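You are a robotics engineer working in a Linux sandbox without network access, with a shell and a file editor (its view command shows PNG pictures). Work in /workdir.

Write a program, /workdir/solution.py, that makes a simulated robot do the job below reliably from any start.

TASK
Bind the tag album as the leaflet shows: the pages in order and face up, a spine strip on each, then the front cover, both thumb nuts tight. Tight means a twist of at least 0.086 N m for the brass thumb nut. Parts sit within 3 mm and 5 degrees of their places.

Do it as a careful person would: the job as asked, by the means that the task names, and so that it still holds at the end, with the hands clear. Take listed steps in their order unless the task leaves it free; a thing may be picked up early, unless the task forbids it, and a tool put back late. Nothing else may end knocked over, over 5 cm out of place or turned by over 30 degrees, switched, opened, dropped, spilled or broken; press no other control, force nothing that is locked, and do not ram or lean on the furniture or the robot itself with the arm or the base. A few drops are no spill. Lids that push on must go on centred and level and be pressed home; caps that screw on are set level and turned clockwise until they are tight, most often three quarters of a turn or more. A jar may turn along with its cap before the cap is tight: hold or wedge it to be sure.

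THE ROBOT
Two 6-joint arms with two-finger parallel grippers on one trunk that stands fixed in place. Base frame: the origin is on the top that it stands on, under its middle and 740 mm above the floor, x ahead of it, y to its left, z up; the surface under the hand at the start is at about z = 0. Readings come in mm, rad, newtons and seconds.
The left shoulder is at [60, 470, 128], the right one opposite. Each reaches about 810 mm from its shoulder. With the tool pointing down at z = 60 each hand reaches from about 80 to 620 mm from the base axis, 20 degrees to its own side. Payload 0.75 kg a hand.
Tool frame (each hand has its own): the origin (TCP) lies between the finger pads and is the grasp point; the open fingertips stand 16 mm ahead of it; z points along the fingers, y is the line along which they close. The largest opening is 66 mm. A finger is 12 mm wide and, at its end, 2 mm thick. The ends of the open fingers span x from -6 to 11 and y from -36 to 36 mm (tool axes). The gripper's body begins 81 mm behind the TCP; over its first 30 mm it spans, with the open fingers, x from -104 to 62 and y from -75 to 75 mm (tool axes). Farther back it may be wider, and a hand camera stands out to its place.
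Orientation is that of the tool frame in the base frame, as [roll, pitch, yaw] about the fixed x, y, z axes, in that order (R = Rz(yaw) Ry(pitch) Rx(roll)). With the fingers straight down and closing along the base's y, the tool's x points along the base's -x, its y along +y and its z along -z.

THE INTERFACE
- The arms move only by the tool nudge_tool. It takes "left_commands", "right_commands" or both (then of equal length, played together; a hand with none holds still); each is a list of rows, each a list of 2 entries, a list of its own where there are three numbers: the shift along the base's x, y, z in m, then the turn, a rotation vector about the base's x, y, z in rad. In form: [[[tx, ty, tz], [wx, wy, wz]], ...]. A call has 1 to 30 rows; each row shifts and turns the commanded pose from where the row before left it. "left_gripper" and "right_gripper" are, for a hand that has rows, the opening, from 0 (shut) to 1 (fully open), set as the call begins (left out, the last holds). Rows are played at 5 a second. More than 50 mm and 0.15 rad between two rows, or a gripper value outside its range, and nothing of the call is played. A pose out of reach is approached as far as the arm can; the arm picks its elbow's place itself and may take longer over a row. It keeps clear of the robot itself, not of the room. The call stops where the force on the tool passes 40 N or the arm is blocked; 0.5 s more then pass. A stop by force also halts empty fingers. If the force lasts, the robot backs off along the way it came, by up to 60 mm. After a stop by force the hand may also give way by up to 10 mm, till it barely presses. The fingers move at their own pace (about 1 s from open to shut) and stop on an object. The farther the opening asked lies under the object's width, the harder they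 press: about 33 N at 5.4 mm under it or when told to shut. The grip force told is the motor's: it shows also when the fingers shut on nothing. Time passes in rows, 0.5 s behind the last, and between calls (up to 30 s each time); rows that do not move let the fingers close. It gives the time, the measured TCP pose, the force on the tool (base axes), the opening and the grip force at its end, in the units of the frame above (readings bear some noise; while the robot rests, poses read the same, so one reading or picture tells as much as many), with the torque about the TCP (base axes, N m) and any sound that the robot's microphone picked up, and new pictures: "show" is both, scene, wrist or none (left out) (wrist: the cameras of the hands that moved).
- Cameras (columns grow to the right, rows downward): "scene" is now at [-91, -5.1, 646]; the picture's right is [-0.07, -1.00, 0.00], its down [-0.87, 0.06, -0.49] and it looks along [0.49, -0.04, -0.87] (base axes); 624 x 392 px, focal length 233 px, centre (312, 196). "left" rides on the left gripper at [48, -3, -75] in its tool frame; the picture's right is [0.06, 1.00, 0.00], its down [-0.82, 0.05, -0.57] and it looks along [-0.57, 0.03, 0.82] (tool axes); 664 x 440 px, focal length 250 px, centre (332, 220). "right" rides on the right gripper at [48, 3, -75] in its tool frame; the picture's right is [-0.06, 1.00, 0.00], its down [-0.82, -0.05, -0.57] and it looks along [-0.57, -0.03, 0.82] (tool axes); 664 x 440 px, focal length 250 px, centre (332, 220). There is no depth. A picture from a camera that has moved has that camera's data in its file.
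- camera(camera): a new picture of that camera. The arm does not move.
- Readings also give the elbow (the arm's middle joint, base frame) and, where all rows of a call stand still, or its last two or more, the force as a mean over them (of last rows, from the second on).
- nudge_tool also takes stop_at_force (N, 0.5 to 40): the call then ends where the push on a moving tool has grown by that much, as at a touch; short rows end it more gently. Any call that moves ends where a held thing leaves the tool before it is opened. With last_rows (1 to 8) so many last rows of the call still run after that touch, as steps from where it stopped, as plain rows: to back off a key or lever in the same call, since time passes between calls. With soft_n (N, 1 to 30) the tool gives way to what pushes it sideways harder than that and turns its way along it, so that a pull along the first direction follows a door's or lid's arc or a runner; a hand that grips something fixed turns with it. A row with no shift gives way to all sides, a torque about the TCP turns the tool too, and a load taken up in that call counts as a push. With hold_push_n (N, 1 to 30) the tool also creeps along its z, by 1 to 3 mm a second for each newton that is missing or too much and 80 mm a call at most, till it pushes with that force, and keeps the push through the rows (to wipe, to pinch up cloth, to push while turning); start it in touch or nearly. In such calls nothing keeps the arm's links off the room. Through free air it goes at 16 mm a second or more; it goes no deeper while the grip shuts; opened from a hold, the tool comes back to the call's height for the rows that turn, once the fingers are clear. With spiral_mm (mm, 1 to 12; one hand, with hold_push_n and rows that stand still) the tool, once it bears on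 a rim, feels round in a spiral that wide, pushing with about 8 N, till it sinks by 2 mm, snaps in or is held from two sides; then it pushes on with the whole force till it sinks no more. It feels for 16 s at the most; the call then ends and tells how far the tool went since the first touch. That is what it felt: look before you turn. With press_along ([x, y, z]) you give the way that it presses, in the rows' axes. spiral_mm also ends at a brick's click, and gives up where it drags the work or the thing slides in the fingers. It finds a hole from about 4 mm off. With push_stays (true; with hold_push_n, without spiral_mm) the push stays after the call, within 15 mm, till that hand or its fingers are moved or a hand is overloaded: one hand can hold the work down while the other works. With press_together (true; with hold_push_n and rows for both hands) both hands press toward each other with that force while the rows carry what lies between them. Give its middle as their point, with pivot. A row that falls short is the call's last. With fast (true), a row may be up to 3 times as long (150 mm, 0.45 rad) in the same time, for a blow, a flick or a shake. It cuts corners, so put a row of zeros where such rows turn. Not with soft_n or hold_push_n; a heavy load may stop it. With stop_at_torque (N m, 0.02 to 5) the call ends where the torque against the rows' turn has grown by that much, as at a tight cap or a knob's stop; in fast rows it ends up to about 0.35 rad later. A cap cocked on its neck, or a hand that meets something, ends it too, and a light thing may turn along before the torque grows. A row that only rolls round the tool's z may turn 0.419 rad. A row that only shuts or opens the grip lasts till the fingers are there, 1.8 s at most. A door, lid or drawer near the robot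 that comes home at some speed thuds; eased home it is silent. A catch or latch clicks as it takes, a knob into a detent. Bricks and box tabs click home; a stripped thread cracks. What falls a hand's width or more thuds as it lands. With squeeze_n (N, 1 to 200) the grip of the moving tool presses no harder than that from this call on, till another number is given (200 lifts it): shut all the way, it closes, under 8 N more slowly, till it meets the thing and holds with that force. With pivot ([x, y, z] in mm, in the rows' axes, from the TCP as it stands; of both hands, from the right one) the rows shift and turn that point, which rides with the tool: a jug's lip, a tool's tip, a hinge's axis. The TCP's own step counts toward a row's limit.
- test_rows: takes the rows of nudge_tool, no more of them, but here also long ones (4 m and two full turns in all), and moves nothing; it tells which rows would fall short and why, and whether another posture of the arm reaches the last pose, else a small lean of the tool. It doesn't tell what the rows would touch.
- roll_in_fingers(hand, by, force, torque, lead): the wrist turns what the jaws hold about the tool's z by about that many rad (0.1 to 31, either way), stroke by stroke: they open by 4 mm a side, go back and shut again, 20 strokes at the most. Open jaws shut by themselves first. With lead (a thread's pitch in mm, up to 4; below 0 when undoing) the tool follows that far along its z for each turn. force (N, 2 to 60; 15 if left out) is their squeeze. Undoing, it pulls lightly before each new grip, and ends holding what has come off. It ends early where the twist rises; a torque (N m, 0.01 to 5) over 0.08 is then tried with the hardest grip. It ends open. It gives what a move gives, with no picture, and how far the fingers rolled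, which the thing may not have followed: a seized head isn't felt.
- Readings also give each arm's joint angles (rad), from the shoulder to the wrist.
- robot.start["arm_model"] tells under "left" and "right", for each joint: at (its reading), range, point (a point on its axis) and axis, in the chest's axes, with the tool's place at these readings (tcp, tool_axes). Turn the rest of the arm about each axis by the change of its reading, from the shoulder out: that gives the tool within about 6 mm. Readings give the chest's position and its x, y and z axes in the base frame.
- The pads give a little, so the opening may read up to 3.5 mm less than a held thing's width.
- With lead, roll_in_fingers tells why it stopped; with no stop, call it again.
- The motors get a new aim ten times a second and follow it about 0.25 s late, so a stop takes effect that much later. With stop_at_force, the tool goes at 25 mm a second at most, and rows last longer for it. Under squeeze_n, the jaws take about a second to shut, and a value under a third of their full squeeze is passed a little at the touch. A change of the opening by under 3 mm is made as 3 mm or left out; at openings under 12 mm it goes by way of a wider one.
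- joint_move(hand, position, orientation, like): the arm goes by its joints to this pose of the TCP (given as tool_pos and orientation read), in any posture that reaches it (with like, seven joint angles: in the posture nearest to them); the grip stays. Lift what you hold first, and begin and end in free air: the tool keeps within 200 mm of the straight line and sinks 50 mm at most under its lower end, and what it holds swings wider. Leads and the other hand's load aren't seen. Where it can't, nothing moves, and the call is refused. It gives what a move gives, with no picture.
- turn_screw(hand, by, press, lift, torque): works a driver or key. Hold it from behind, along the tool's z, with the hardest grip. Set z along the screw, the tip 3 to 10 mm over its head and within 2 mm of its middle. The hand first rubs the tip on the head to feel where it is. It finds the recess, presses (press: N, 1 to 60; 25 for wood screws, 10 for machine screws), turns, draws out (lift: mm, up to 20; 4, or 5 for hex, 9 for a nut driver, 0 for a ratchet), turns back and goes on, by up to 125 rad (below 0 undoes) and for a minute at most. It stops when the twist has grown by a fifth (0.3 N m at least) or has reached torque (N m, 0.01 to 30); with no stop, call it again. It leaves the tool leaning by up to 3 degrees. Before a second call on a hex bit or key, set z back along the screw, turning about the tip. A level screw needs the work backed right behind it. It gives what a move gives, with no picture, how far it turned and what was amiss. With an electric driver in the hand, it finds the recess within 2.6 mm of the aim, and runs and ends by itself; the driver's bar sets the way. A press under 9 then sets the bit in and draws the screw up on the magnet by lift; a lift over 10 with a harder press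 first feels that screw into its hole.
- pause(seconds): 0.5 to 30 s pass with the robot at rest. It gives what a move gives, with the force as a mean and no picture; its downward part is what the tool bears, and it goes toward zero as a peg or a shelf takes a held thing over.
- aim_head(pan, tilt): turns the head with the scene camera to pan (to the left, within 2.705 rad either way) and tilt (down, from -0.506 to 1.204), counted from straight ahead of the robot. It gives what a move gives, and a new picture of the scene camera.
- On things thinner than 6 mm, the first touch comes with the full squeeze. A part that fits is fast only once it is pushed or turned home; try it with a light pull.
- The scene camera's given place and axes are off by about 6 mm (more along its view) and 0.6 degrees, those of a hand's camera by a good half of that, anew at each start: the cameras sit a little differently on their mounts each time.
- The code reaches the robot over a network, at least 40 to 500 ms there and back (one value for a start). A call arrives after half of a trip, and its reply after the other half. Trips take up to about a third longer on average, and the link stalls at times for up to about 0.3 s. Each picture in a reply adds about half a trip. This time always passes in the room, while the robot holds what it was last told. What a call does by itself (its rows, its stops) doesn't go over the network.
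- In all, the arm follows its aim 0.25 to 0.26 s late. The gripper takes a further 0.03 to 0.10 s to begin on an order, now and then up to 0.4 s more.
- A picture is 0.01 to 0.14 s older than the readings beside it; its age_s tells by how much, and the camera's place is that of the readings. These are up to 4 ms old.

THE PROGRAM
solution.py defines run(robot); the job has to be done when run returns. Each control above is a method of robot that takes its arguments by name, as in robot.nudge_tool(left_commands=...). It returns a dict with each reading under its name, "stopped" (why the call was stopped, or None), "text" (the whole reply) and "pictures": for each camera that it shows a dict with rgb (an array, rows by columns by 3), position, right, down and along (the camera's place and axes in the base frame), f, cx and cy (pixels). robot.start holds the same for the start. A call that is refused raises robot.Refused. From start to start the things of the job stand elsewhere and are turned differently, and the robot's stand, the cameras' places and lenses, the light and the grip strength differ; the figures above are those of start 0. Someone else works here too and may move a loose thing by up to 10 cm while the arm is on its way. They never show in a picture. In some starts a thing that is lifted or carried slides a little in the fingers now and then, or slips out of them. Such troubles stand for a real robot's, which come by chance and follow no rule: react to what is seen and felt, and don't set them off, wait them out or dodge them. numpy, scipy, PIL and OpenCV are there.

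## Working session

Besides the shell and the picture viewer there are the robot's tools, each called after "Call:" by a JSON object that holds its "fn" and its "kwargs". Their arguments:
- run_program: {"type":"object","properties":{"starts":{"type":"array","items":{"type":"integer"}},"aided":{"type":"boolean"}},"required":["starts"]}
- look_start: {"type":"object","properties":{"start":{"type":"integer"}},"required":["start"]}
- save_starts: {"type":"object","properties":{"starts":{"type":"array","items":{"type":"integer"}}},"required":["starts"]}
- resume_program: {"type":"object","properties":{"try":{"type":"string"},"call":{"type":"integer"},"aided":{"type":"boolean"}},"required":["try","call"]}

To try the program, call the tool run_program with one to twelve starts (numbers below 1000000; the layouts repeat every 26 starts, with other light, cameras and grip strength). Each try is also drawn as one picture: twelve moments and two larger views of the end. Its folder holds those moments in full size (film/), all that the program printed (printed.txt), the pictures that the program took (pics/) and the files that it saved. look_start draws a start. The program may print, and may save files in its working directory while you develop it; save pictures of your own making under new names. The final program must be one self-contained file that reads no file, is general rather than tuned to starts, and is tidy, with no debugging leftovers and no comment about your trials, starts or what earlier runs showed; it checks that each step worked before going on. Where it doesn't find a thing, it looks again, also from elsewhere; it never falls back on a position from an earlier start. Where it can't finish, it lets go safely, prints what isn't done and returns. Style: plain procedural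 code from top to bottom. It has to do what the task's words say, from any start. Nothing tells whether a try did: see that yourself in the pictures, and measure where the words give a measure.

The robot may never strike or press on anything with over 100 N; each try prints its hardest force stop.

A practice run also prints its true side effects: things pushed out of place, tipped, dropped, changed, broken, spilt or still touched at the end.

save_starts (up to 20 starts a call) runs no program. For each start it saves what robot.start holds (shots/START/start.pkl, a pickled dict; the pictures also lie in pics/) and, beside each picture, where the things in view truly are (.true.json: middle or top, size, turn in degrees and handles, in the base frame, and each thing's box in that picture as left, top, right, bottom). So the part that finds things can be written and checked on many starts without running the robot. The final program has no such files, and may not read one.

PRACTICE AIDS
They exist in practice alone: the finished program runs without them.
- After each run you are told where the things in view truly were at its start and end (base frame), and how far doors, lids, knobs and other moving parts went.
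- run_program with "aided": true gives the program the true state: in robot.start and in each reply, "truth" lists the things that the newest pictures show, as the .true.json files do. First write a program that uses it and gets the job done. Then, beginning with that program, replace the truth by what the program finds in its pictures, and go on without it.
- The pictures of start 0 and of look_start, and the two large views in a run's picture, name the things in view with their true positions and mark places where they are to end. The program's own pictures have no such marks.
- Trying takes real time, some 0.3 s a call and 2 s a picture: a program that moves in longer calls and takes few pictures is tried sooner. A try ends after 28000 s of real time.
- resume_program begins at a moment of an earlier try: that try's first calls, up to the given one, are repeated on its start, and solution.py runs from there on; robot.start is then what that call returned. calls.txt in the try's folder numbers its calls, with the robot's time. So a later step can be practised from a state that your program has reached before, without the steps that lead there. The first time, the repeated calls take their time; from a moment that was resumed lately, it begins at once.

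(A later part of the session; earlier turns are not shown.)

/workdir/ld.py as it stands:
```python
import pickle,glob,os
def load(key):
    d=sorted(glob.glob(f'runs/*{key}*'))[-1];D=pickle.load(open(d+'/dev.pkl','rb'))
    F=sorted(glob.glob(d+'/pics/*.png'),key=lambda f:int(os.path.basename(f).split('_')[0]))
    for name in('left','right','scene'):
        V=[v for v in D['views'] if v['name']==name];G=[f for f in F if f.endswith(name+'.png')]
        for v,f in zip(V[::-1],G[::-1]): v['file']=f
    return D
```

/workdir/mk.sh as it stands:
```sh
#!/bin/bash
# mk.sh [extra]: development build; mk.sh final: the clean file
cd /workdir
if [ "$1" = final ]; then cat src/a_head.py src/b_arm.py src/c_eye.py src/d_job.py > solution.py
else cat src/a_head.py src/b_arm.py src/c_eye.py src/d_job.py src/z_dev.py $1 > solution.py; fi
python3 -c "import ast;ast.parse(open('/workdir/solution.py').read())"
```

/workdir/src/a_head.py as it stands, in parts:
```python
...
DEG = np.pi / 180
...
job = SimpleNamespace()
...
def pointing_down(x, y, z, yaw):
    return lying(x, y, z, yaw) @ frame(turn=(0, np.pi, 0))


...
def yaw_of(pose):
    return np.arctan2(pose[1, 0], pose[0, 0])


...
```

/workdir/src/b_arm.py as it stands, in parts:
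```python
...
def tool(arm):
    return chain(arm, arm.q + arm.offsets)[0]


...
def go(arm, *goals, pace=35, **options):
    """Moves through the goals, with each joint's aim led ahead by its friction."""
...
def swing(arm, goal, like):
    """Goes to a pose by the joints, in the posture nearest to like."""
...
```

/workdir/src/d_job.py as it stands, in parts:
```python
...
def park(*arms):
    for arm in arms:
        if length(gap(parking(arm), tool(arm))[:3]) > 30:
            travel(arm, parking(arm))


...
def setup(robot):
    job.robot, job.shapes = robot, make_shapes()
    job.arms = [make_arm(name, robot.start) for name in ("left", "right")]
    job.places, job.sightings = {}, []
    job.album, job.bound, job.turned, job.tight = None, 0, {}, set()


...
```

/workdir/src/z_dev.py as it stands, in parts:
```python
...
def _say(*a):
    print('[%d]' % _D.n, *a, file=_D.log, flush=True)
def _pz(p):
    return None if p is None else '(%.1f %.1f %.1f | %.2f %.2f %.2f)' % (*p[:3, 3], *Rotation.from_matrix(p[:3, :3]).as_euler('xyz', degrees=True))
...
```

```bash
cd /workdir; d=$(ls -d runs/* | tail -1); cat $d/printed.txt | tail -5; grep -v "  nut \[" $d/dev.txt | cut -c1-200 | head -70
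```

```text
trying again: row 1 steps farther than a row can; nothing moved
k.py", line 53, in _answer
Refused: row 1 steps farther than a row can; nothing moved

[447] == set_nut [1]
[449] survey nut [(281, -251), (281, -314), (284, 358), (221, 547), (224, 403), (200, 523)]
[463]   descend True z 24.0 [ 0.41  0.68 -0.31] [-0.05 -0.32 -0.05] F [-0.2, 0.2, 1.9]
[471]   descend True z 73.0 [ 0.62 -1.35 -0.54] [-0.4  -0.71  0.61] F [1.2, 6.8, -0.7]
[472]   held nut (3.2 0.2 4.0 | -179.68 -2.36 0.31) opening 23.7 grip 15.5
[472]   posts [0.   1.57] [-0.13 -0.17  0.  ] 0.00
[484]   descend True z 58.3 [-0.97 -1.09 -0.08] [-0.78  0.07  0.43] F [-0.5, -1.1, 11.2]
[485]   held nut (3.3 0.1 2.9 | 179.82 -2.49 -0.03) opening 23.7 grip 16.5
[489]   fit brown 0.77 [-1.18  0.75  0.84] [-0.35  0.49  0.71]
[489] CHECK (1,) True (152.9 -6.2 9.0 | 0.00 0.00 -89.23)
[489] True
[489] == tighten [1]
[492] joint_move {'hand': 'left', 'position': [116.8388567254994, 127.18893427743706, 114.26988283244121], 'like': [1.4133551767499024, -0.3168061091276899, 0.0, 2.634516672719209, 0.08651418063575378
[497]   descend True z 51.2 [ 1.23  0.73 -0.43] [0.1  0.62 0.7 ] F [0.5, -1.6, 2.8]
[508] hold [-0.4, 1.3, 11.4] [ 0.13  2.76 -0.3 ]
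[522]   descend True z 54.3 [ 0.22 -0.85 -0.4 ] [-0.42  0.53  0.1 ] F [0.8, 0.5, 2.2]
[524]   grip 0.0 (2.9 -0.1 -0.3 | 179.47 0.17 -60.12) z 54.1 23.0 (170.4 -48.5 54.3 | 0.00 0.00 -90.66) [0.0, 0.1, 12.4]
[524]    truth album back  [150.0, -5.0, 22.0] -90.0 0 [0.0, 45.0]
[524]    truth brass thumb [167.0, -47.0, 48.0] -76.0 0 [41.0, 54.0]
[533]   grip 2.1 (3.5 -0.1 -0.2 | 179.45 -0.03 -59.14) z 53.9 23.0 (169.9 -48.2 54.1 | 0.00 0.00 -89.44) [0.0, 1.9, 13.5]
[533]    truth album back  [150.0, -5.0, 22.0] -90.0 0 [0.0, 45.0]
[533]    truth brass thumb [167.0, -47.0, 48.0] 166.0 0 [41.0, 54.0]
[538]   grip 4.2 (2.5 -0.2 -0.1 | 179.31 0.37 -60.55) z 53.7 23.0 (170.5 -47.4 53.8 | 0.00 0.00 -90.06) [-0.5, 0.8, 12.3]
[538]    truth album back  [150.0, -4.0, 22.0] -90.0 0 [0.0, 45.0]
[538]    truth brass thumb [167.0, -46.0, 47.0] 45.0 0 [41.0, 54.0]
[546]   grip 6.2 (3.3 0.1 0.1 | 179.49 -0.12 -60.49) z 53.7 23.0 (169.7 -47.2 53.5 | 0.00 0.00 -88.38) [0.1, 1.3, 12.8]
[546]    truth album back  [150.0, -4.0, 22.0] -90.0 0 [0.0, 45.0]
[546]    truth brass thumb [167.0, -46.0, 47.0] -74.0 0 [41.0, 54.0]
[554]   grip 8.3 (4.0 0.0 0.6 | 179.81 -0.03 -59.98) z 53.9 23.0 (170.1 -46.5 53.3 | 0.00 0.00 -89.52) [0.2, -0.6, 11.8]
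[554]    truth album back  [150.0, -4.0, 22.0] -90.0 0 [0.0, 45.0]
[554]    truth brass thumb [167.0, -46.0, 47.0] 165.0 0 [40.0, 53.0]
[560]   grip 10.4 (2.3 0.3 0.9 | -179.33 -0.03 -60.42) z 53.8 23.0 (170.3 -46.5 53.0 | 0.00 0.00 -90.05) [-1.1, 0.5, 11.3]
[560]    truth album back  [150.0, -4.0, 22.0] -90.0 0 [0.0, 45.0]
[560]    truth brass thumb [167.0, -45.0, 47.0] 45.0 0 [40.0, 53.0]
[569]   grip 12.5 (2.8 0.0 0.8 | -179.82 0.10 -60.17) z 53.5 23.0 (170.9 -46.1 52.7 | 0.00 0.00 -89.11) [1.1, -0.1, 10.8]
[569]    truth album back  [150.0, -3.0, 22.0] -90.0 0 [0.0, 45.0]
[569]    truth brass thumb [168.0, -45.0, 46.0] -74.0 0 [40.0, 53.0]
[585]   grip 14.6 (2.9 0.0 1.3 | 179.78 -0.33 -60.11) z 53.8 23.4 (170.7 -46.3 52.5 | 0.00 0.00 -89.27) [0.0, -0.5, 11.1]
[585]    truth album back  [151.0, -3.0, 22.0] -90.0 0 [0.0, 45.0]
[585]    truth brass thumb [168.0, -45.0, 46.0] 165.0 0 [40.0, 53.0]
[589] grip_nut TROUBLE the nut is not to be seen on its post
[589] tighten TROUBLE the nut is not to be seen on its post
[595] joint_move {'hand': 'left', 'position': [290.1241551456615, 470.584017255745, 167.43031964564577], 'like': [0.01756754968099789, -0.4103397519580109, 0.0, 2.1815365452984725, -0.0244732947540531
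[595] == regain_album []
[597]   fit brown 0.42 [ 0.92 -2.16  1.61] [-1.65 -0.11 -1.36]
[599]   measure cover [(146.7 -7.1 36.9 | 0.72 0.36 -95.81) 0.87]
[601]   fit brown 0.78 [ 0.02 -0.3   1.1 ] [0.14 0.39 0.05]
[601] CHECK (1,) False (146.5 -6.9 9.0 | 0.00 0.00 -95.76)
[601] == tighten [1]
[605] joint_move {'hand': 'left', 'position': [116.43107863414139, 127.42856899403859, 114.26884607626135], 'like': [1.4144246417500654, -0.31792683967049584, 0.0, 2.635453253831771, 0.086840167971582
[610]   descend True z 51.2 [-0.26 -0.17 -0.65] [ 0.08 -0.09 -0.16] F [-0.9, 0.4, 2.3]
[618] hold [-0.4, 0.6, 11.1] [-1.91  1.6  -1.04]
[632]   descend True z 54.3 [ 0.36  0.23 -0.18] [-0.07  0.08  0.13] F [0.6, -2.6, 3.0]
[634]   grip 16.7 (2.3 -0.1 2.3 | -179.97 -0.10 -60.24) z 54.5 23.4 (158.8 -50.4 52.2 | 0.00 0.00 -96.15) [-1.0, 0.6, 10.8]
[634]    truth album back  [143.0, -5.0, 22.0] -96.0 0 [0.0, 45.0]
[634]    truth brass thumb [156.0, -49.0, 46.0] 38.0 0 [39.0, 52.0]
[642]   grip 18.7 (3.2 -0.4 2.0 | -179.69 0.15 -59.34) z 53.9 23.4 (158.6 -50.2 52.0 | 0.00 0.00 -89.50) [0.0, 2.8, 10.2]
[642]    truth album back  [143.0, -5.0, 22.0] -97.0 0 [0.0, 45.0]
[642]    truth brass thumb [155.0, -48.0, 46.0] -75.0 0 [39.0, 52.0]
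[652]   grip 20.8 (3.5 -0.0 2.3 | 179.88 -0.05 -60.13) z 54.0 23.4 (158.2 -48.9 51.7 | 0.00 0.00 -89.67) [0.9, 0.7, 11.1]
[652]    truth album back  [143.0, -4.0, 22.0] -97.0 0 [0.0, 45.0]
[652]    truth brass thumb [155.0, -47.0, 45.0] 165.0 0 [39.0, 52.0]
[662]   grip 22.9 (3.4 0.1 2.8 | 179.63 -0.37 -59.58) z 54.2 23.4 (158.4 -48.6 51.4 | 0.00 0.00 -89.69) [-0.6, 0.3, 10.1]
[662]    truth album back  [143.0, -4.0, 22.0] -97.0 0 [0.0, 45.0]
[662]    truth brass thumb [155.0, -47.0, 45.0] 45.0 0 [39.0, 52.0]
[670]   grip 25.0 (3.1 -0.0 2.8 | -179.48 0.06 -60.52) z 53.9 23.4 (158.8 -48.5 51.2 | 0.00 0.00 -89.86) [-0.2, 2.0, 10.5]
[670]    truth album back  [143.0, -3.0, 22.0] -97.0 0 [0.0, 45.0]
[670]    truth brass thumb [155.0, -47.0, 45.0] -75.0 0 [38.0, 51.0]
[678]   grip 27.1 (3.9 0.1 3.2 | -179.76 0.07 -59.78) z 54.1 23.4 (157.8 -48.3 50.9 | 0.00 0.00 -89.62) [-0.3, 1.3, 10.4]
[678]    truth album back  [143.0, -3.0, 22.0] -97.0 0 [0.0, 45.0]
```

```bash
cd /workdir && d=$(ls -d runs/* | tail -1); grep -v "  nut \[\|truth album" $d/dev.txt | cut -c1-170 | sed -n '56,200p'; ls -la --time-style=full-iso $d $d/pics | head -16; tail -1 $d/calls.txt
```

```text
[678]   grip 27.1 (3.9 0.1 3.2 | -179.76 0.07 -59.78) z 54.1 23.4 (157.8 -48.3 50.9 | 0.00 0.00 -89.62) [-0.3, 1.3, 10.4]
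[678]    truth brass thumb [155.0, -47.0, 45.0] 165.0 0 [38.0, 51.0]
[688]   grip 29.2 (0.8 0.4 5.8 | 179.84 -0.36 -59.48) z 56.4 23.0 (157.9 -47.9 50.6 | 0.00 0.00 -89.90) [-0.1, -0.9, 9.8]
[688]    truth brass thumb [155.0, -47.0, 44.0] 45.0 0 [38.0, 51.0]
[699]   grip 31.3 (3.4 0.1 3.8 | 179.22 0.31 -60.25) z 54.2 23.4 (158.2 -47.8 50.3 | 0.00 0.00 -90.25) [0.3, -0.7, 9.2]
[699]    truth brass thumb [155.0, -47.0, 44.0] -76.0 0 [37.0, 50.0]
[711]   grip 33.4 (2.7 0.3 3.9 | 179.66 0.21 -59.37) z 54.0 23.4 (151.4 -49.3 50.1 | 0.00 0.00 -105.07) [-0.1, -1.0, 8.9]
[711]    truth brass thumb [148.0, -48.0, 44.0] 179.0 0 [37.0, 50.0]
[717]   grip 35.2 (2.3 -0.1 4.7 | 179.96 -0.54 -60.76) z 54.5 23.4 (151.9 -49.4 49.9 | 0.00 0.00 -89.72) [-1.0, 1.1, 10.5]
[717]    truth brass thumb [149.0, -48.0, 44.0] 75.0 0 [37.0, 50.0]
[729]   grip 37.3 (2.4 0.1 4.4 | 179.78 0.32 -59.82) z 54.0 23.4 (152.4 -49.0 49.6 | 0.00 0.00 -88.57) [-0.3, -2.2, 9.0]
[729]    truth brass thumb [149.0, -48.0, 43.0] -44.0 0 [37.0, 50.0]
[730] nudge_tool {'stop_at_torque': 0.2} stopped in row 9 (right hand): the torque grew by the amount asked; the commanded pose is now the measured one 
[735]   grip 38.4 (2.3 0.1 4.9 | 179.34 0.84 -59.36) z 54.4 23.4 (152.1 -49.3 49.5 | 0.00 0.00 -91.28) [-0.5, 1.7, 14.2]
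[735]    truth brass thumb [149.0, -48.0, 43.0] -107.0 0 [37.0, 50.0]
[736] nudge_tool {'stop_at_torque': 0.2} stopped in row 4 (right hand): the torque grew by the amount asked; the commanded pose is now the measured one 
[744] joint_move {'hand': 'left', 'position': [290.12415514566055, 470.5840172557473, 167.43031964564295], 'like': [0.017567549680986602, -0.4103397519579939, 0.0, 2.1815
[747]   fit brown 0.79 [-0.35 -2.82  0.81] [-0.52  0.91 -5.04]
[747] CHECK (1,) True (143.5 -5.8 9.0 | 0.00 0.00 -100.81)
[747] True
[747] == set_nut [0]
[751] survey nut [(281, -314), (284, 358), (224, 403), (224, 547), (374, 475), (200, 529)]
[764]   descend True z 24.0 [-0.33 -0.33  0.44] [-0.52  0.    0.17] F [-0.1, 0.9, 1.6]
[765] pick TROUBLE the nut is not in the hand
[765] set_nut TROUBLE the nut is not in the hand
[768] == regain_album []
[771]   fit brown 0.79 [0.51 0.27 0.85] [-0.52  0.69  0.06]
[773]   fit brown 0.76 [-0.01  0.38  0.84] [-0.32  0.44  0.21]
[773] CHECK (0,) False (143.8 -5.8 9.0 | 0.00 0.00 -100.55)
[773] == set_nut [0]
[785]   descend True z 24.0 [ 0.33 -0.22  0.03] [ 0.18  0.34 -0.22] F [1.3, 0.0, 2.4]
[790]   descend True z 72.5 [-1.35  0.15 -0.23] [ 0.31  0.18 -0.34] F [2.9, 10.3, -0.4]
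[791]   held nut (3.3 0.1 3.5 | -179.87 -2.09 0.19) opening 23.7 grip 15.2
[791]   posts [1.52 0.  ] [-1.15  0.58  0.  ] -0.00
[809]   descend False z 57.7 [-0.07 -0.87 -1.84] [-0.05  0.4  -0.28] F [0.3, -2.5, 2.9]
[810]   held nut (3.6 0.1 2.6 | 179.81 -2.05 0.05) opening 23.7 grip 16.2
[818]   descend True z 70.6 [-0.06 -0.21 -0.42] [-0.39 -0.61  0.46] F [0.2, -1.9, 0.0]
[819]   held nut (4.7 0.1 2.0 | 179.76 -7.05 0.10) opening 23.7 grip 15.8
[819] set_nut TROUBLE the post is not where it was
[822]   descend False z 24.0 [ -1.04  -2.47 -34.81] [-1.31  1.73 -0.16] F [-1.4, 2.3, 12.9]
[825] == regain_album []
[828]   fit brown 0.04 [-0.52 -0.01 -0.38] [0.17 0.47 0.83]
[833] survey cover [(281, -296), (458, -263), (212, -335), (254, -227)]
[835]   measure cover [(282.2 -289.7 14.9 | 0.19 1.15 -114.02) 0.30]
[835]   measure cover [(217.0 -302.3 9.9 | 0.64 1.03 149.99) 0.11]
[835]   measure cover [(325.3 -305.2 17.9 | 0.13 0.13 -59.57) 0.21]
[835]   measure cover [(277.4 -205.4 16.1 | 5.25 -0.24 135.70) 0.19]
[838]   measure cover [(521.3 -179.9 11.1 | -3.16 -1.75 81.13) 0.22]
[838]   measure cover [(487.1 -291.5 17.5 | -0.68 -0.10 55.18) 0.25]
[838]   measure cover [(575.1 -169.6 17.8 | -1.00 -2.56 171.94) 0.34]
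[838]   measure cover [(325.4 -299.2 20.8 | -6.24 -1.28 73.43) 0.74]
[842]   measure cover [(283.7 -318.1 13.6 | 1.52 -1.02 51.06) 0.27]
[842]   measure cover [(278.1 -237.2 14.8 | -1.80 4.75 -160.28) 0.24]
[846]   measure cover [(268.5 -291.7 10.0 | 0.10 1.82 83.62) 0.15]
[846]   measure cover [(216.9 -319.2 13.4 | 0.29 5.20 -13.86) 0.15]
[848]   measure cover [(280.4 -281.3 17.8 | 0.44 0.16 -107.38) 0.57]
[848]   measure cover [(216.5 -314.5 21.5 | 0.49 2.33 -25.12) 0.26]
[848]   measure cover [(248.1 -222.9 16.1 | 0.13 0.04 -17.93) 0.15]
[852]   measure cover [(302.7 -243.3 17.9 | 2.85 -1.85 -28.44) 0.19]
[852]   measure cover [(298.2 -287.0 20.0 | 1.41 1.16 -107.34) 0.67]
[854]   measure cover [(277.6 -330.8 13.1 | -1.12 -1.65 -160.34) 0.19]
[854]   measure cover [(295.8 -373.4 13.7 | -1.93 -1.10 -62.60) 0.27]
[860]   measure cover [(325.4 -244.3 11.5 | -6.23 -0.85 -11.15) 0.19]
[860]   measure cover [(279.4 -287.8 25.1 | -1.34 -0.13 -107.53) 0.84]
[862]   measure cover [(282.3 -289.2 25.5 | 0.66 3.41 -107.76) 0.60]
[862]   measure cover [(220.1 -320.2 22.9 | -1.38 -0.99 -16.93) 0.16]
[864]   measure cover [(284.6 -292.2 16.8 | 1.28 0.88 55.61) 0.28]
[864]   measure cover [(214.8 -311.3 21.9 | -2.38 -0.52 -32.02) 0.19]
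[864]   measure cover [(273.2 -235.4 16.6 | -0.26 -0.52 147.14) 0.24]
[866]   measure cover [(266.1 -331.6 14.1 | 0.57 0.33 138.32) 0.33]
[866]   measure cover [(302.9 -292.9 19.4 | -0.79 -1.55 -94.10) 0.38]
[883] find TROUBLE the cover is not to be seen
[885]   fit brown 0.03 [ 0.01 -0.86  0.  ] [0.02 0.01 0.51]
[885] CHECK (0,) False (144.5 -4.8 9.0 | 0.00 0.00 -100.55)
[885] == set_nut [0]
[893] survey nut [(323, -266), (290, -347), (269, -308), (278, -275), (284, 358), (224, 403)]
[944] find TROUBLE the nut is not to be seen
[944] set_nut TROUBLE the nut is not to be seen
[945] == regain_album []
[949]   fit brown 0.00 [0. 0. 0.] [ 0.  0. -0.]
[954] survey cover [(281, -296), (458, -263), (212, -335), (251, -236)]
[956]   measure cover [(290.7 -294.9 16.5 | -0.05 -0.14 -125.37) 0.34]
[956]   measure cover [(272.7 -220.3 18.8 | 1.08 -0.31 -40.38) 0.27]
[956]   measure cover [(307.4 -357.2 13.7 | 5.09 0.80 139.79) 0.21]
[960] False
[960] == tighten [0]
[967] False
[968] Traceback (most recent call last):
  File "solution.py", line 1284, in run
    try: (globals().get('_experiment') or _run)(_Robot(robot))
         ~~~~~~~~~~~~~~~~~~~~~~~~~~~~~~~~~~~~~~^^^^^^^^^^^^^^^
  File "solution.py", line 1310, in _experiment
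    _go(robot)
    ~~~^^^^^^^
  File "solution.py", line 1304, in _go
    clear_hands()
    ~~~~~~~~~~~^^
  File "solution.py", line 1240, in g
    try: r = f(*a, **o)
             ~^^^^^^^^^
  File "solution.py", line 871, in clear_hands
    park(*[arm for arm in job.arms if arm.upright is None])
    ~~~~^^^^^^^^^^^^^^^^^^^^^^^^^^^^^^^^^^^^^^^^^^^^^^^^^^^
  File "solution.py", line 688, in park
    travel(arm, parking(arm))
    ~~~~~~^^^^^^^^^^^^^^^^^^^
  File "solution.py", line 678, in travel
    go(arm, *stops, goal, **options)
    ~~^^^^^^^^^^^^^^^^^^^^^^^^^^^^^^
  File "solution.py", line 250, in go
    move(arm, aims, **options)
    ~~~~^^^^^^^^^^^^^^^^^^^^^^
  File "solution.py", line 213, in move
    stopped = play(arm, aims + aims[-1:], **options)
  File "solution.py", line 203, in play
    reply = note(job.robot.nudge_tool(**{arm.name + "_commands": rows}, **options))
                 ~~~~~~~~~~~~~~~~~~~~^^^^^^^^^^^^^^^^^^^^^^^^^^^^^^^^^^^^^^^^^^^^^
  File "solution.py", line 1229, in g
    r = f(*a, **o)
           ~~~~~~~~~~~~^^
Refused: row 1 steps farther than a row can; nothing moved

runs/027_start3:
total 3236
drwxr-xr-x  4 agent agent    4096 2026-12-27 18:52:20.939720083 +0000 .
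drwxr-xr-x 27 agent agent    4096 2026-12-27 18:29:15.623669451 +0000 ..
-rw-r--r--  1 agent agent   22140 1970-01-01 00:00:00.000000000 +0000 calls.txt
-rw-r--r--  1 agent agent 1606737 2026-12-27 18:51:51.719719015 +0000 dev.pkl
-rw-r--r--  1 agent agent   17717 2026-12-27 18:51:51.699719014 +0000 dev.txt
drwxr-xr-x  2 agent agent    4096 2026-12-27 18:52:20.887720081 +0000 film
-rw-r--r--  1 agent agent 1557899 1970-01-01 00:00:00.000000000 +0000 film.png
drwxr-xr-x  2 agent agent   12288 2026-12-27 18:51:49.111718920 +0000 pics
-rw-r--r--  1 agent agent    1001 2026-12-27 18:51:51.703719015 +0000 printed.txt
-rw-r--r--  1 agent agent   64864 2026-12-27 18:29:15.629613572 +0000 solution.py

runs/027_start3/pics:
total 46628
drwxr-xr-x 2 agent agent  12288 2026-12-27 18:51:49.111718920 +0000 .
956 1734.2 s nudge_tool
```

View /workdir/runs/027_start3/film.png

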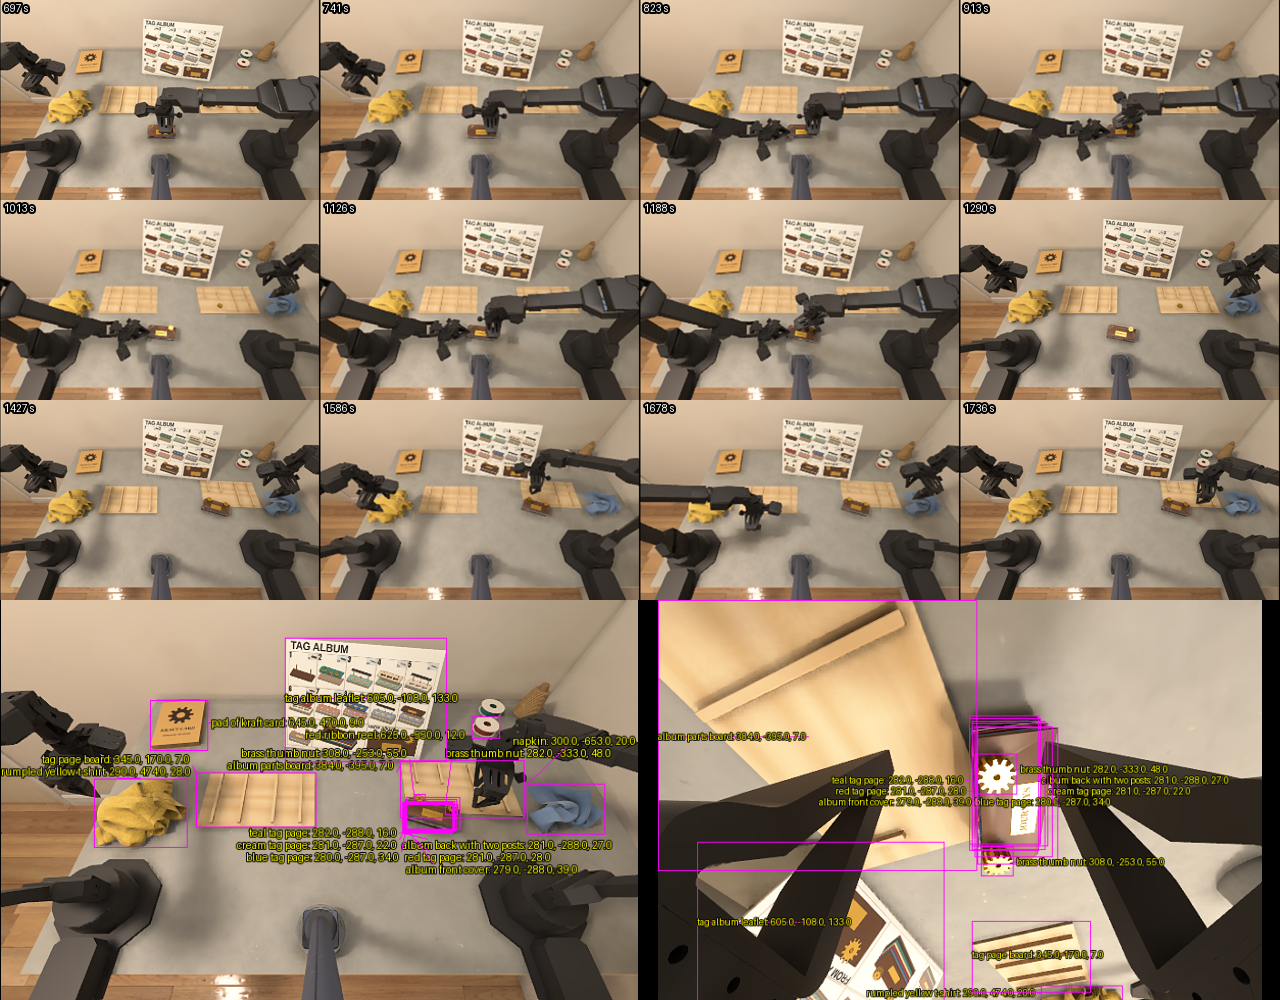

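```bash
cd /workdir && ls runs/027*/pics/*.png | sed 's/.*\///' | tr '\n' ' ' | cut -c1-1500; echo; python3 - <<'EOF'
import pickle,numpy as np
np.set_printoptions(precision=2,suppress=True,linewidth=170)
D=pickle.load(open('runs/027_start3/dev.pkl','rb'))
for s in D['steps']:
    if 560<s['n']<590 or 678<s['n']<712 or 790<s['n']<810: print(s['n'],s['arm'],'drop %.1f z %.1f'%(s['drop'],s['z']),s['miss'][:3],s['miss'][3:]*57.3,(s['aim']-s['q']-s['sag'])*1000, s['lean'])
EOF
grep "  nut \[" runs/027*/dev.txt | awk -F'[][]' '($2>560&&$2<590)||($2>750&&$2<775)' | cut -c1-100
```

```text
1001_left.png 1003_left.png 1005_left.png 1007_left.png 1009_left.png 1011_left.png 1016_right.png 1018_right.png 1021_scene.png 1023_right.png 499_right.png 501_scene.png 503_right.png 505_right.png 524_right.png 538_right.png 542_right.png 565_right.png 577_right.png 583_right.png 587_right.png 592_right.png 597_right.png 606_right.png 614_right.png 620_right.png 625_right.png 630_right.png 636_right.png 646_right.png 655_right.png 657_right.png 659_right.png 680_right.png 692_right.png 697_right.png 706_right.png 716_right.png 726_right.png 729_right.png 735_right.png 738_right.png 743_right.png 753_right.png 759_right.png 765_right.png 771_right.png 777_right.png 783_right.png 789_right.png 796_right.png 810_right.png 812_right.png 814_scene.png 816_right.png 818_right.png 834_right.png 836_right.png 838_right.png 840_right.png 855_right.png 874_right.png 883_right.png 892_right.png 894_right.png 897_scene.png 899_right.png 902_right.png 906_right.png 910_right.png 912_right.png 914_right.png 916_right.png 918_right.png 921_right.png 923_right.png 925_right.png 927_right.png 929_right.png 931_right.png 934_left.png 936_left.png 938_left.png 940_left.png 942_left.png 944_left.png 946_left.png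 948_left.png 950_left.png 952_left.png 956_right.png 959_scene.png 961_right.png 963_right.png 965_right.png 967_right.png 970_left.png 973_left.png 977_right.png 980_right.png 982_right.png 984_right.png 986_right.png 988_right.png 990_right.png 992_right.png 995_left.png 999_left.pn

565 right drop -0.0 z 54.3 [ 8.19 -1.86  0.41] [ 0.34 -1.    1.42] [ -5.08 -10.35   9.83   0.18  -0.04 -11.67] [-1. -1.  1. -1. -1. -1.]
566 right drop 0.0 z 55.3 [ 4.84 -2.69 -0.02] [-0.02  0.04 -0.24] [-8.67 -5.7   6.01  1.31  4.49 -6.46] [-1. -1.  1. -1. -1. -1.]
567 right drop 0.7 z 53.5 [ 3.2  -1.42 -1.03] [-0.29  0.17 -0.35] [-7.39 15.85  6.   -0.99  5.21 -4.06] [-1.  1.  1. -1. -1. -1.]
574 right drop -0.0 z 53.9 [-3.9   3.73  0.28] [0.89 0.   1.91] [17.61 20.67 -0.39  2.29 -1.51 -5.53] [ 1.  1.  1.  1. -1. -1.]
575 right drop -0.0 z 53.8 [0.42 2.16 0.32] [ 0.61 -0.29  0.55] [14.79 19.15  1.41  2.29 -6.79 -6.39] [ 1.  1.  1.  1. -1. -1.]
576 right drop -0.0 z 53.8 [1.42 1.16 0.51] [ 0.53 -0.27  0.44] [10.06 18.68  2.2   0.32 -7.37 -6.93] [ 1.  1.  1. -1. -1. -1.]
577 right drop -0.0 z 53.7 [ 2.   -0.02  0.53] [0.39 0.12 0.04] [-1.68 18.19  2.67  6.97 -8.04 -6.72] [-1.  1.  1.  1. -1. -1.]
578 right drop -0.0 z 53.8 [ 2.09 -0.33  0.62] [0.34 0.09 0.04] [-5.43 18.21  3.07  5.48 -7.63 -6.16] [-1.  1.  1.  1. -1. -1.]
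580 right drop -0.0 z 53.6 [ 1.88 -1.63  0.58] [-0.07  0.13  0.12] [-8.62 18.14  2.59  4.13  0.4  -5.37] [-1.  1.  1.  1.  1. -1.]
581 right drop -0.0 z 53.6 [ 1.89 -1.63  0.68] [-0.02  0.03  0.12] [-9.   19.19  0.9  -6.43  5.57 -6.47] [-1.  1.  1. -1.  1. -1.]
582 right drop -0.0 z 53.7 [ 1.78 -1.53  0.68] [-0.07  0.13  0.12] [ -8.74  19.37   0.89 -11.66   6.9   -6.8 ] [-1.  1.  1. -1.  1. -1.]
583 right drop -0.0 z 53.9 [ 1.48 -1.12  0.6 ] [0.03 0.18 0.12] [-10.55  18.01   3.63  -9.43   4.59  -6.75] [-1.  1.  1. -1.  1. -1.]
584 right drop -0.0 z 53.9 [ 0.87 -0.85  0.46] [ 0.29  0.52 -0.18] [-13.08  18.19   3.4   -0.74   6.46  -4.68] [-1.  1.  1.  1.  1. -1.]
683 right drop -0.0 z 54.2 [2.81 2.21 0.03] [ 0.77 -0.64  0.67] [ 7.31 17.63 -6.89 -8.28  1.88 -2.72] [-1.  1. -1. -1. -1. -1.]
684 right drop -0.0 z 54.0 [2.18 0.8  0.11] [ 0.53 -0.54  0.16] [  6.35  16.98  -6.25 -11.24  -2.    -2.02] [-1.  1. -1. -1. -1. -1.]
685 right drop -0.0 z 54.3 [1.97 0.72 0.23] [ 0.58 -0.38 -0.01] [ 2.76 17.96 -6.95 -7.48  3.19 -0.86] [-1.  1. -1. -1. -1. -1.]
686 right drop -0.0 z 54.2 [ 1.4  -0.78  0.05] [ 0.2   0.2  -0.51] [ 2.5  17.26 -5.89 -9.33  4.03 -0.46] [-1.  1. -1. -1.  1. -1.]
687 right drop -0.0 z 56.3 [ 0.89 -0.86  0.06] [ 0.25  0.36 -0.63] [ 0.   -2.15  4.23 -5.86 -0.64 -0.74] [-1. -1.  1.  1. -1. -1.]
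693 right drop 4.3 z 54.0 [ 4.5   1.8  -6.18] [ 0.72 -0.93  0.38] [-1.96 26.62  3.98 -9.44  0.51  0.64] [-1.  1.  1. -1. -1. -1.]
694 right drop -0.0 z 54.1 [ 2.07 -0.76  0.32] [ 0.45 -0.25 -0.73] [-2.19 -0.53  9.43 -8.89 -0.72  4.69] [-1. -1.  1. -1. -1.  1.]
695 right drop -0.0 z 54.1 [ 0.54 -1.62  0.24] [0.19 0.22 0.02] [ -1.97  -4.05  15.14 -11.73  -4.3    4.91] [-1. -1.  1. -1. -1.  1.]
696 right drop -0.0 z 54.1 [ 0.44 -1.62  0.24] [0.19 0.22 0.02] [ -2.29  -5.69  17.82 -13.24  -4.64   6.06] [-1. -1.  1. -1. -1.  1.]
697 right drop -0.0 z 54.1 [ 0.42 -1.42  0.24] [ 0.08  0.3  -0.09] [-2.88 -1.76 11.43 -8.32  3.26 -5.01] [-1. -1.  1. -1. -1.  1.]
704 right drop 1.3 z 54.0 [-7.38  3.74 -1.81] [  0.59  -0.17 -13.91] [13.22 36.22 -6.77 -1.84  0.97  3.59] [ 1.  1.  1. -1. -1.  1.]
705 right drop -0.0 z 54.2 [-4.68  3.03  0.32] [ 0.82 -0.07 -6.33] [ 5.49 10.2  -2.69 -4.57  5.18 -0.83] [ 1. -1.  1.  1. -1.  1.]
706 right drop -0.0 z 54.2 [ 2.33 -1.87  0.07] [-0.12 -0.35 -2.53] [ 0.5   8.14  0.4  -6.03  4.48  2.03] [ 1. -1.  1. -1. -1.  1.]
707 right drop -0.0 z 54.1 [ 2.23 -1.77  0.15] [ 0.02  0.27 -1.55] [-10.9    7.72   0.73  -2.26   6.31   1.43] [-1. -1.  1.  1.  1.  1.]
708 right drop -0.0 z 53.9 [ 2.46 -1.51  0.23] [ 0.09  0.03 -0.75] [-12.76  10.03  -3.54  -6.7   13.2   -0.59] [-1. -1.  1.  1. -1.  1.]
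710 right drop -0.0 z 54.0 [ 2.43 -0.73  0.38] [-0.28 -0.12 -0.46] [-11.46   9.71  -2.89 -11.53   9.41  -0.96] [-1. -1.  1. -1. -1.  1.]
793 right drop 5.5 z 70.1 [ -2.08  -0.96 -17.87] [ 0.4   0.58 -0.32] [ 2.6  -6.85 -4.36 13.3   4.41  6.14] [ 1. -1.  1.  1. -1.  1.]
794 right drop 0.3 z 70.0 [ -0.31   0.89 -12.31] [ 0.16  0.29 -0.21] [ 2.08 -6.23 -4.74 15.72  3.95  6.35] [ 1. -1.  1.  1. -1.  1.]
795 right drop 0.3 z 70.2 [ -0.34   0.56 -12.21] [ 0.06  0.37 -0.26] [ 1.94 -5.33 -4.62 16.95  1.59  6.21] [ 1. -1.  1.  1. -1.  1.]
796 right drop 0.3 z 70.4 [ -0.23   0.67 -12.41] [ 0.06  0.37 -0.26] [ 2.16 -4.67 -3.93 18.05  5.6   7.22] [ 1. -1.  1.  1. -1.  1.]
797 right drop 2.2 z 68.4 [ -0.67  -0.75 -12.64] [-0.33  0.46 -0.31] [ 1.87 22.29 -8.41 17.44 11.53  7.07] [ 1.  1.  1.  1. -1.  1.]
798 right drop 0.3 z 68.0 [ -0.06  -0.58 -10.66] [-0.47  0.38 -0.29] [  1.67  20.61 -15.99  17.34   5.4    7.29] [ 1.  1. -1.  1.  1.  1.]
799 right drop 0.3 z 67.3 [  0.3    0.49 -10.22] [ 0.15  0.24 -0.31] [ 1.67 19.22 -4.88 16.24  3.15  5.5 ] [ 1.  1.  1.  1. -1.  1.]
800 right drop 0.3 z 66.9 [ 0.52  0.39 -9.52] [ 0.19  0.17 -0.19] [ 1.73 19.73 -6.08 13.15  7.47  5.76] [ 1.  1.  1. -1. -1.  1.]
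801 right drop 0.3 z 66.7 [-0.35 -0.37 -9.13] [-0.05  0.4  -0.25] [ 1.79 19.05 -4.56 13.17  5.87  6.9 ] [ 1.  1.  1. -1. -1.  1.]
802 right drop 2.2 z 65.7 [-0.35 -0.14 -8.92] [ 0.06  0.38 -0.31] [ 1.78 21.26 -4.29 13.21  7.96  6.68] [ 1.  1.  1. -1. -1.  1.]
803 right drop 2.2 z 63.0 [-0.47 -0.7  -7.94] [-0.16  0.43 -0.3 ] [  1.65  23.6  -10.21  13.24  11.7    6.35] [ 1.  1.  1. -1. -1.  1.]
804 right drop 2.2 z 60.3 [-0.16  0.44 -5.23] [-0.05  0.4  -0.29] [  1.23  24.42 -13.33  13.29  14.88   5.64] [ 1.  1.  1. -1. -1.  1.]
805 right drop 2.2 z 60.3 [ 0.02  0.31 -2.54] [-0.16  0.43 -0.27] [  1.22  22.81 -13.05  13.13   0.79   5.1 ] [ 1.  1. -1. -1. -1.  1.]
806 right drop 2.2 z 60.0 [ 0.06  0.33 -2.52] [ 0.29  0.33 -0.23] [ 1.29 30.01 -9.17 13.31  6.85  6.77] [ 1.  1.  1. -1. -1.  1.]
807 right drop 2.2 z 59.6 [-0.08  0.01 -2.24] [-0.16  0.43 -0.33] [ 1.   33.59 -9.29 13.35  9.02  7.4 ] [ 1.  1.  1. -1. -1.  1.]
808 right drop 2.2 z 59.5 [-0.1  -0.74 -1.86] [-0.33  0.47 -0.38] [ 0.15 33.29 -1.74 15.33  1.79  6.27] [ 1.  1.  1. -1. -1.  1.]
[564]   nut [(171.1 -46.1 52.7 | 0.14 0.13 -89.05) 0.72]
[568]   nut [(170.9 -46.1 52.7 | 0.05 0.12 -89.11) 0.75]
[573]   nut [(171.0 -46.3 52.5 | 0.10 0.09 -89.33) 0.76]
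[579]   nut [(170.7 -46.3 52.5 | 0.09 0.13 -89.27) 0.74]
[589]   nut [(158.2 -50.6 52.2 | 0.03 0.16 -96.63) 0.43]
[753]   nut [(299.1 -322.0 22.7 | 0.90 0.65 -13.86) 1.00]
[753]   nut [(299.5 -321.1 19.0 | 0.55 0.06 -13.99) 0.92]
[755]   nut [(299.2 -321.8 21.5 | 1.20 0.57 -13.68) 1.00]
[755]   nut [(299.3 -321.0 19.0 | 0.43 0.09 -13.72) 0.97]
```

```bash
cd /workdir && grep "  nut \[" runs/027*/dev.txt | awk -F'[][]' '($2>750&&$2<822)||($2>440&&$2<490)' | cut -c1-100; sed -n '755,790p' runs/027*/calls.txt | tr '\n' ';' | sed 's/nudge_tool//g'; python3 sh.py 027 755,775,777,791,810,819 1.5 3 150,60,520,330
```

```text
[451]   nut [(298.9 -258.2 22.3 | 0.45 0.87 -13.74) 0.99]
[451]   nut [(299.2 -257.3 19.0 | 0.16 0.03 -13.92) 0.89]
[453]   nut [(298.7 -258.2 22.5 | -0.01 0.46 -13.57) 0.98]
[453]   nut [(298.9 -257.2 19.0 | 0.44 0.07 -13.66) 0.93]
[472]   nut [(168.6 -24.4 69.6 | -0.39 2.75 -90.89) 0.93]
[485]   nut [(170.3 -49.1 55.3 | -0.11 3.27 -90.34) 0.87]
[489]   nut [(170.8 -48.0 54.3 | 0.06 0.17 -90.42) 0.71]
[753]   nut [(299.1 -322.0 22.7 | 0.90 0.65 -13.86) 1.00]
[753]   nut [(299.5 -321.1 19.0 | 0.55 0.06 -13.99) 0.92]
[755]   nut [(299.2 -321.8 21.5 | 1.20 0.57 -13.68) 1.00]
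[755]   nut [(299.3 -321.0 19.0 | 0.43 0.09 -13.72) 0.97]
[775]   nut [(310.6 -257.5 20.4 | 0.43 0.41 -10.84) 0.92]
[775]   nut [(310.8 -256.5 19.0 | 0.15 0.07 -11.00) 0.91]
[777]   nut [(311.7 -256.8 22.4 | 0.54 0.50 -11.14) 0.98]
[777]   nut [(311.8 -255.7 19.0 | 0.43 0.14 -11.27) 0.94]
[791]   nut [(173.7 55.5 69.4 | 0.36 1.82 -100.39) 0.89]
[810]   nut [(168.8 33.5 57.0 | 0.20 2.17 -100.30) 0.88]
[819]   nut [(173.2 56.8 68.9 | -0.92 7.31 -101.20) 0.84]
755 1297.0 s ;756 1299.2 s ;757 1300.7 s ;758 1301.9 s ;759 1302.8 s ;760 1303.8 s ;761 1304.8 s ;762 1305.7 s ;763 1306.7 s ;764 1307.6 s ;765 1311.2 s ;766 1313.4 s ;767 1315.7 s ;768 1319.5 s ;769 1326.1 s ;770 1327.1 s ;771 1327.8 s ;772 1329.3 s ;773 1330.0 s ;774 1335.1 s ;775 1335.9 s ;776 1337.9 s ;777 1338.7 s ;778 1340.7 s ;779 1342.0 s ;780 1343.2 s ;781 1344.1 s ;782 1345.1 s ;783 1346.1 s ;784 1347.0 s ;785 1348.0 s ;786 1350.7 s ;787 1352.9 s ;788 1358.5 s ;789 1359.5 s ;790 1360.4 s ;
```

View /workdir/pics/m.png

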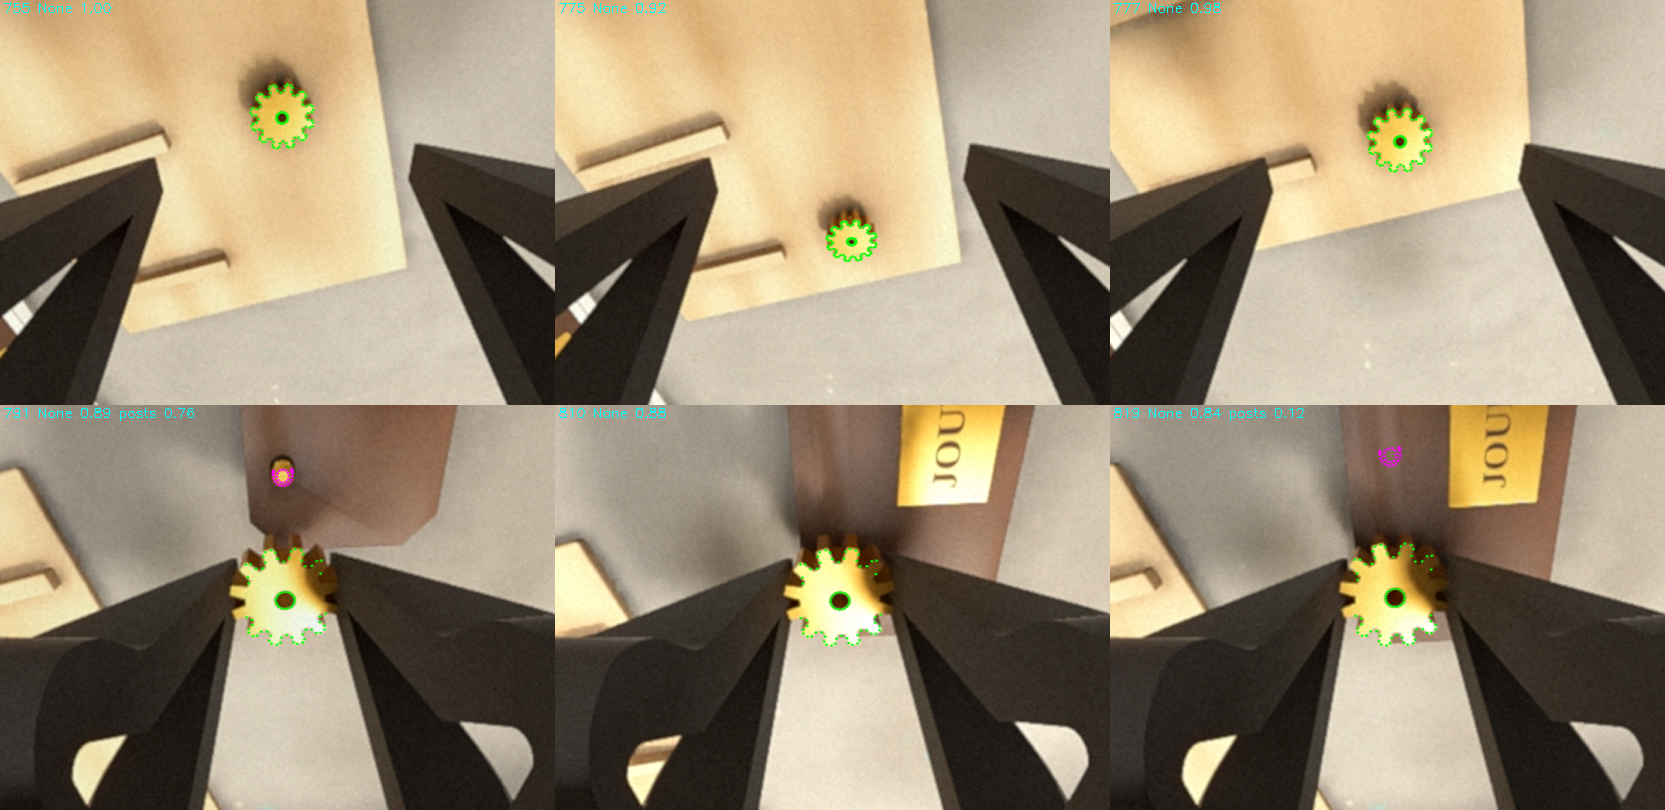

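```bash
cd /workdir && python3 - <<'EOF'
exec(open('off.py').read())
D=pickle.load(open('runs/027_start3/dev.pkl','rb'))
for n in (945,968):
    J=pickle.loads(D['states'][n])['job']
    for a in J['arms']: print(n,a.name,'q',a.q,'aim-q',(a.aim-a.q)*1000,'sag',a.sag*1000, tool(a)[:3,3], a.offsets/DEG)
for v in D['views']:
    if v['name']!='scene' and (834<v['n']<884 or v['n']>945): print(v['n'],v['name'],v['tool'][:3,3], round(yaw_of(v['tool'])/DEG+180), v['q'])
EOF
tail -14 runs/027*/calls.txt
```

```text
945 left q [ 0.08 -0.51  2.26 -0.01  1.39 -1.44] aim-q [-469.3    35.53  -53.8   -11.46    1.24 -456.88] sag [-465.3    47.53  -48.8    -8.96    1.24 -451.88] [260.18 455.88 168.5 ] [-1.01  0.13 -0.61  1.36  0.83 -3.69]
945 right q [-0.08 -0.4   2.18 -0.01  1.42 -1.62] aim-q [-413.24  105.69  -98.08  -17.16   17.7  -389.09] sag [-413.81   94.52  -99.39  -15.58   21.85 -386.5 ] [ 284.38 -484.88  164.95] [-0.17 -0.43  0.51  1.45 -2.11 -2.18]
968 left q [-0.05 -0.42  2.2  -0.01  1.36 -1.57] aim-q [-400.4    68.31  -76.2   -27.96    3.19 -391.89] sag [-398.18   58.56  -77.73   -8.96    1.47 -386.25] [283.93 482.21 165.46] [-1.01  0.13 -0.61  1.36  0.83 -3.69]
968 right q [ 0.39 -0.25  2.25  0.    1.18 -0.82] aim-q [-437.27  -66.09   45.21   28.16   36.39 -413.33] sag [-687.02  -78.07   49.81   52.31   36.76 -416.92] [ 293.03 -369.57  108.79] [-0.17 -0.43  0.51  1.45 -2.11 -2.18]
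835 right [ 274.44 -313.61   94.92] 70 [ 0.64 -0.18  2.23 -0.04  1.14 -0.54]
838 right [ 477.99 -270.77   91.2 ] 165 [ 0.44  0.42  1.44 -0.02  1.31 -2.41]
842 right [ 330.66 -280.87  100.24] 253 [ 0.61  0.    2.01 -0.01  1.17  2.5 ]
846 right [ 228.99 -334.27   97.03] 180 [ 0.67 -0.38  2.4  -0.02  1.13 -2.44]
848 right [ 267.28 -236.75   87.21] 150 [ 0.85 -0.02  2.08 -0.03  1.13 -1.73]
850 right [188.93 -55.67  91.61] 90 [ 1.28  0.33  1.58 -0.03  1.27 -0.25]
852 right [ 191.82 -183.01  100.64] 90 [ 1.15 -0.05  2.07 -0.03  1.14 -0.39]
854 right [ 189.54 -318.16   96.37] 90 [ 0.88 -0.44  2.45 -0.04  1.15 -0.66]
856 right [ 189.59 -384.53   97.25] 90 [ 0.6  -0.62  2.56 -0.04  1.22 -0.93]
858 right [ 472.9  -165.11  105.71] 90 [ 0.65  0.63  1.05 -0.04  1.54 -0.9 ]
860 right [ 332.99 -189.83   88.55] 90 [ 0.82  0.2   1.79 -0.06  1.18 -0.71]
862 right [ 256.96 -292.58   85.41] 73 [ 0.76 -0.18  2.26 -0.05  1.08 -0.47]
864 right [ 327.47 -327.23   95.99] 90 [ 0.49 -0.07  2.11 -0.01  1.13 -1.06]
866 right [ 317.38 -436.69   99.94] 90 [ 0.13 -0.23  2.26 -0.02  1.12 -1.42]
869 left [194.2   55.89  94.22] 271 [ 1.27  0.32  1.59 -0.02  1.22 -0.24]
871 left [189.2  185.35  98.71] 270 [ 1.16 -0.06  2.1  -0.02  1.09 -0.36]
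873 left [191.28 318.39  95.87] 270 [ 0.88 -0.44  2.47 -0.03  1.09 -0.65]
875 left [190.43 391.63  96.68] 270 [ 0.56 -0.64  2.59 -0.02  1.17 -0.97]
877 left [454.65 138.53 106.4 ] 270 [ 0.72  0.61  1.08 -0.02  1.47 -0.81]
879 left [328.54 188.85  87.39] 270 [ 0.83  0.19  1.82 -0.02  1.13 -0.69]
881 left [315.26 305.78  90.19] 270 [ 0.59 -0.07  2.14 -0.02  1.06 -0.94]
883 left [317.38 438.4   93.44] 270 [ 0.13 -0.21  2.28 -0.02  1.07 -1.4 ]
949 right [341.61  18.09  65.62] 80 [ 1.07  0.94  0.62 -0.08  1.69 -0.29]
951 right [154.32 -83.94  58.54] 79 [ 1.36  0.27  1.81 -0.08  1.1   0.05]
956 right [ 293.03 -369.57  108.79] 70 [ 0.39 -0.25  2.25  0.    1.18 -0.82]
943 1703.6 s nudge_tool
944 1704.4 s nudge_tool
945 1707.1 s nudge_tool
946 1708.6 s nudge_tool
947 1715.2 s nudge_tool
948 1716.4 s nudge_tool
949 1717.1 s nudge_tool
950 1722.0 s nudge_tool
951 1722.8 s nudge_tool
952 1729.6 s nudge_tool
953 1730.5 s nudge_tool
954 1730.6 s camera
955 1733.4 s nudge_tool
956 1734.2 s nudge_tool
```

```bash
cd /workdir && cat > /tmp/t.py <<'EOF'
def _experiment(robot):
    setup(robot)
    arm = job.arms[1]
    park(*job.arms)
    _say(arm.aim - arm.q, arm.sag)
    go(arm, pointing_down(190, -320, 140, np.pi / 2))
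    _say(arm.aim - arm.q, arm.sag)
    sag = arm.sag.copy()
    go(arm, pointing_down(189, -451, 120, np.pi / 2))
    _say(job.reply['text']); _say(job.reply['stopped'], list(job.reply))
    _say(arm.aim - arm.q, sag, _pz(tool(arm)))
    arm.sag = sag; arm.aim = arm.q + sag
    go(arm, pointing_down(250, -320, 140, np.pi / 2))
    _say(arm.aim - arm.q, arm.sag, _pz(tool(arm)))
    swing(arm, tool(arm), arm.q)
    _say(job.reply['text']);_say(arm.aim - arm.q, arm.sag, _pz(tool(arm)))
    go(arm, pointing_down(250, -220, 140, np.pi / 2))
    _say(arm.aim - arm.q, arm.sag, _pz(tool(arm)))
    for yaw in (180, 150, 210):
        go(arm, pointing_down(250, -120, 100, yaw * DEG))
        for x in (220, 200, 180, 160, 140):
            go(arm, pointing_down(x, -20, 100, yaw * DEG))
            _say(yaw, x, _pz(tool(arm)), job.reply['text'].split('time_s')[0][:200])
            if abs(arm.sag).max() > 0.06: break
        swing(arm, pointing_down(250, -120, 140, yaw * DEG), arm.q)
EOF
./mk.sh /tmp/t.py
```

```text
(no output)
```

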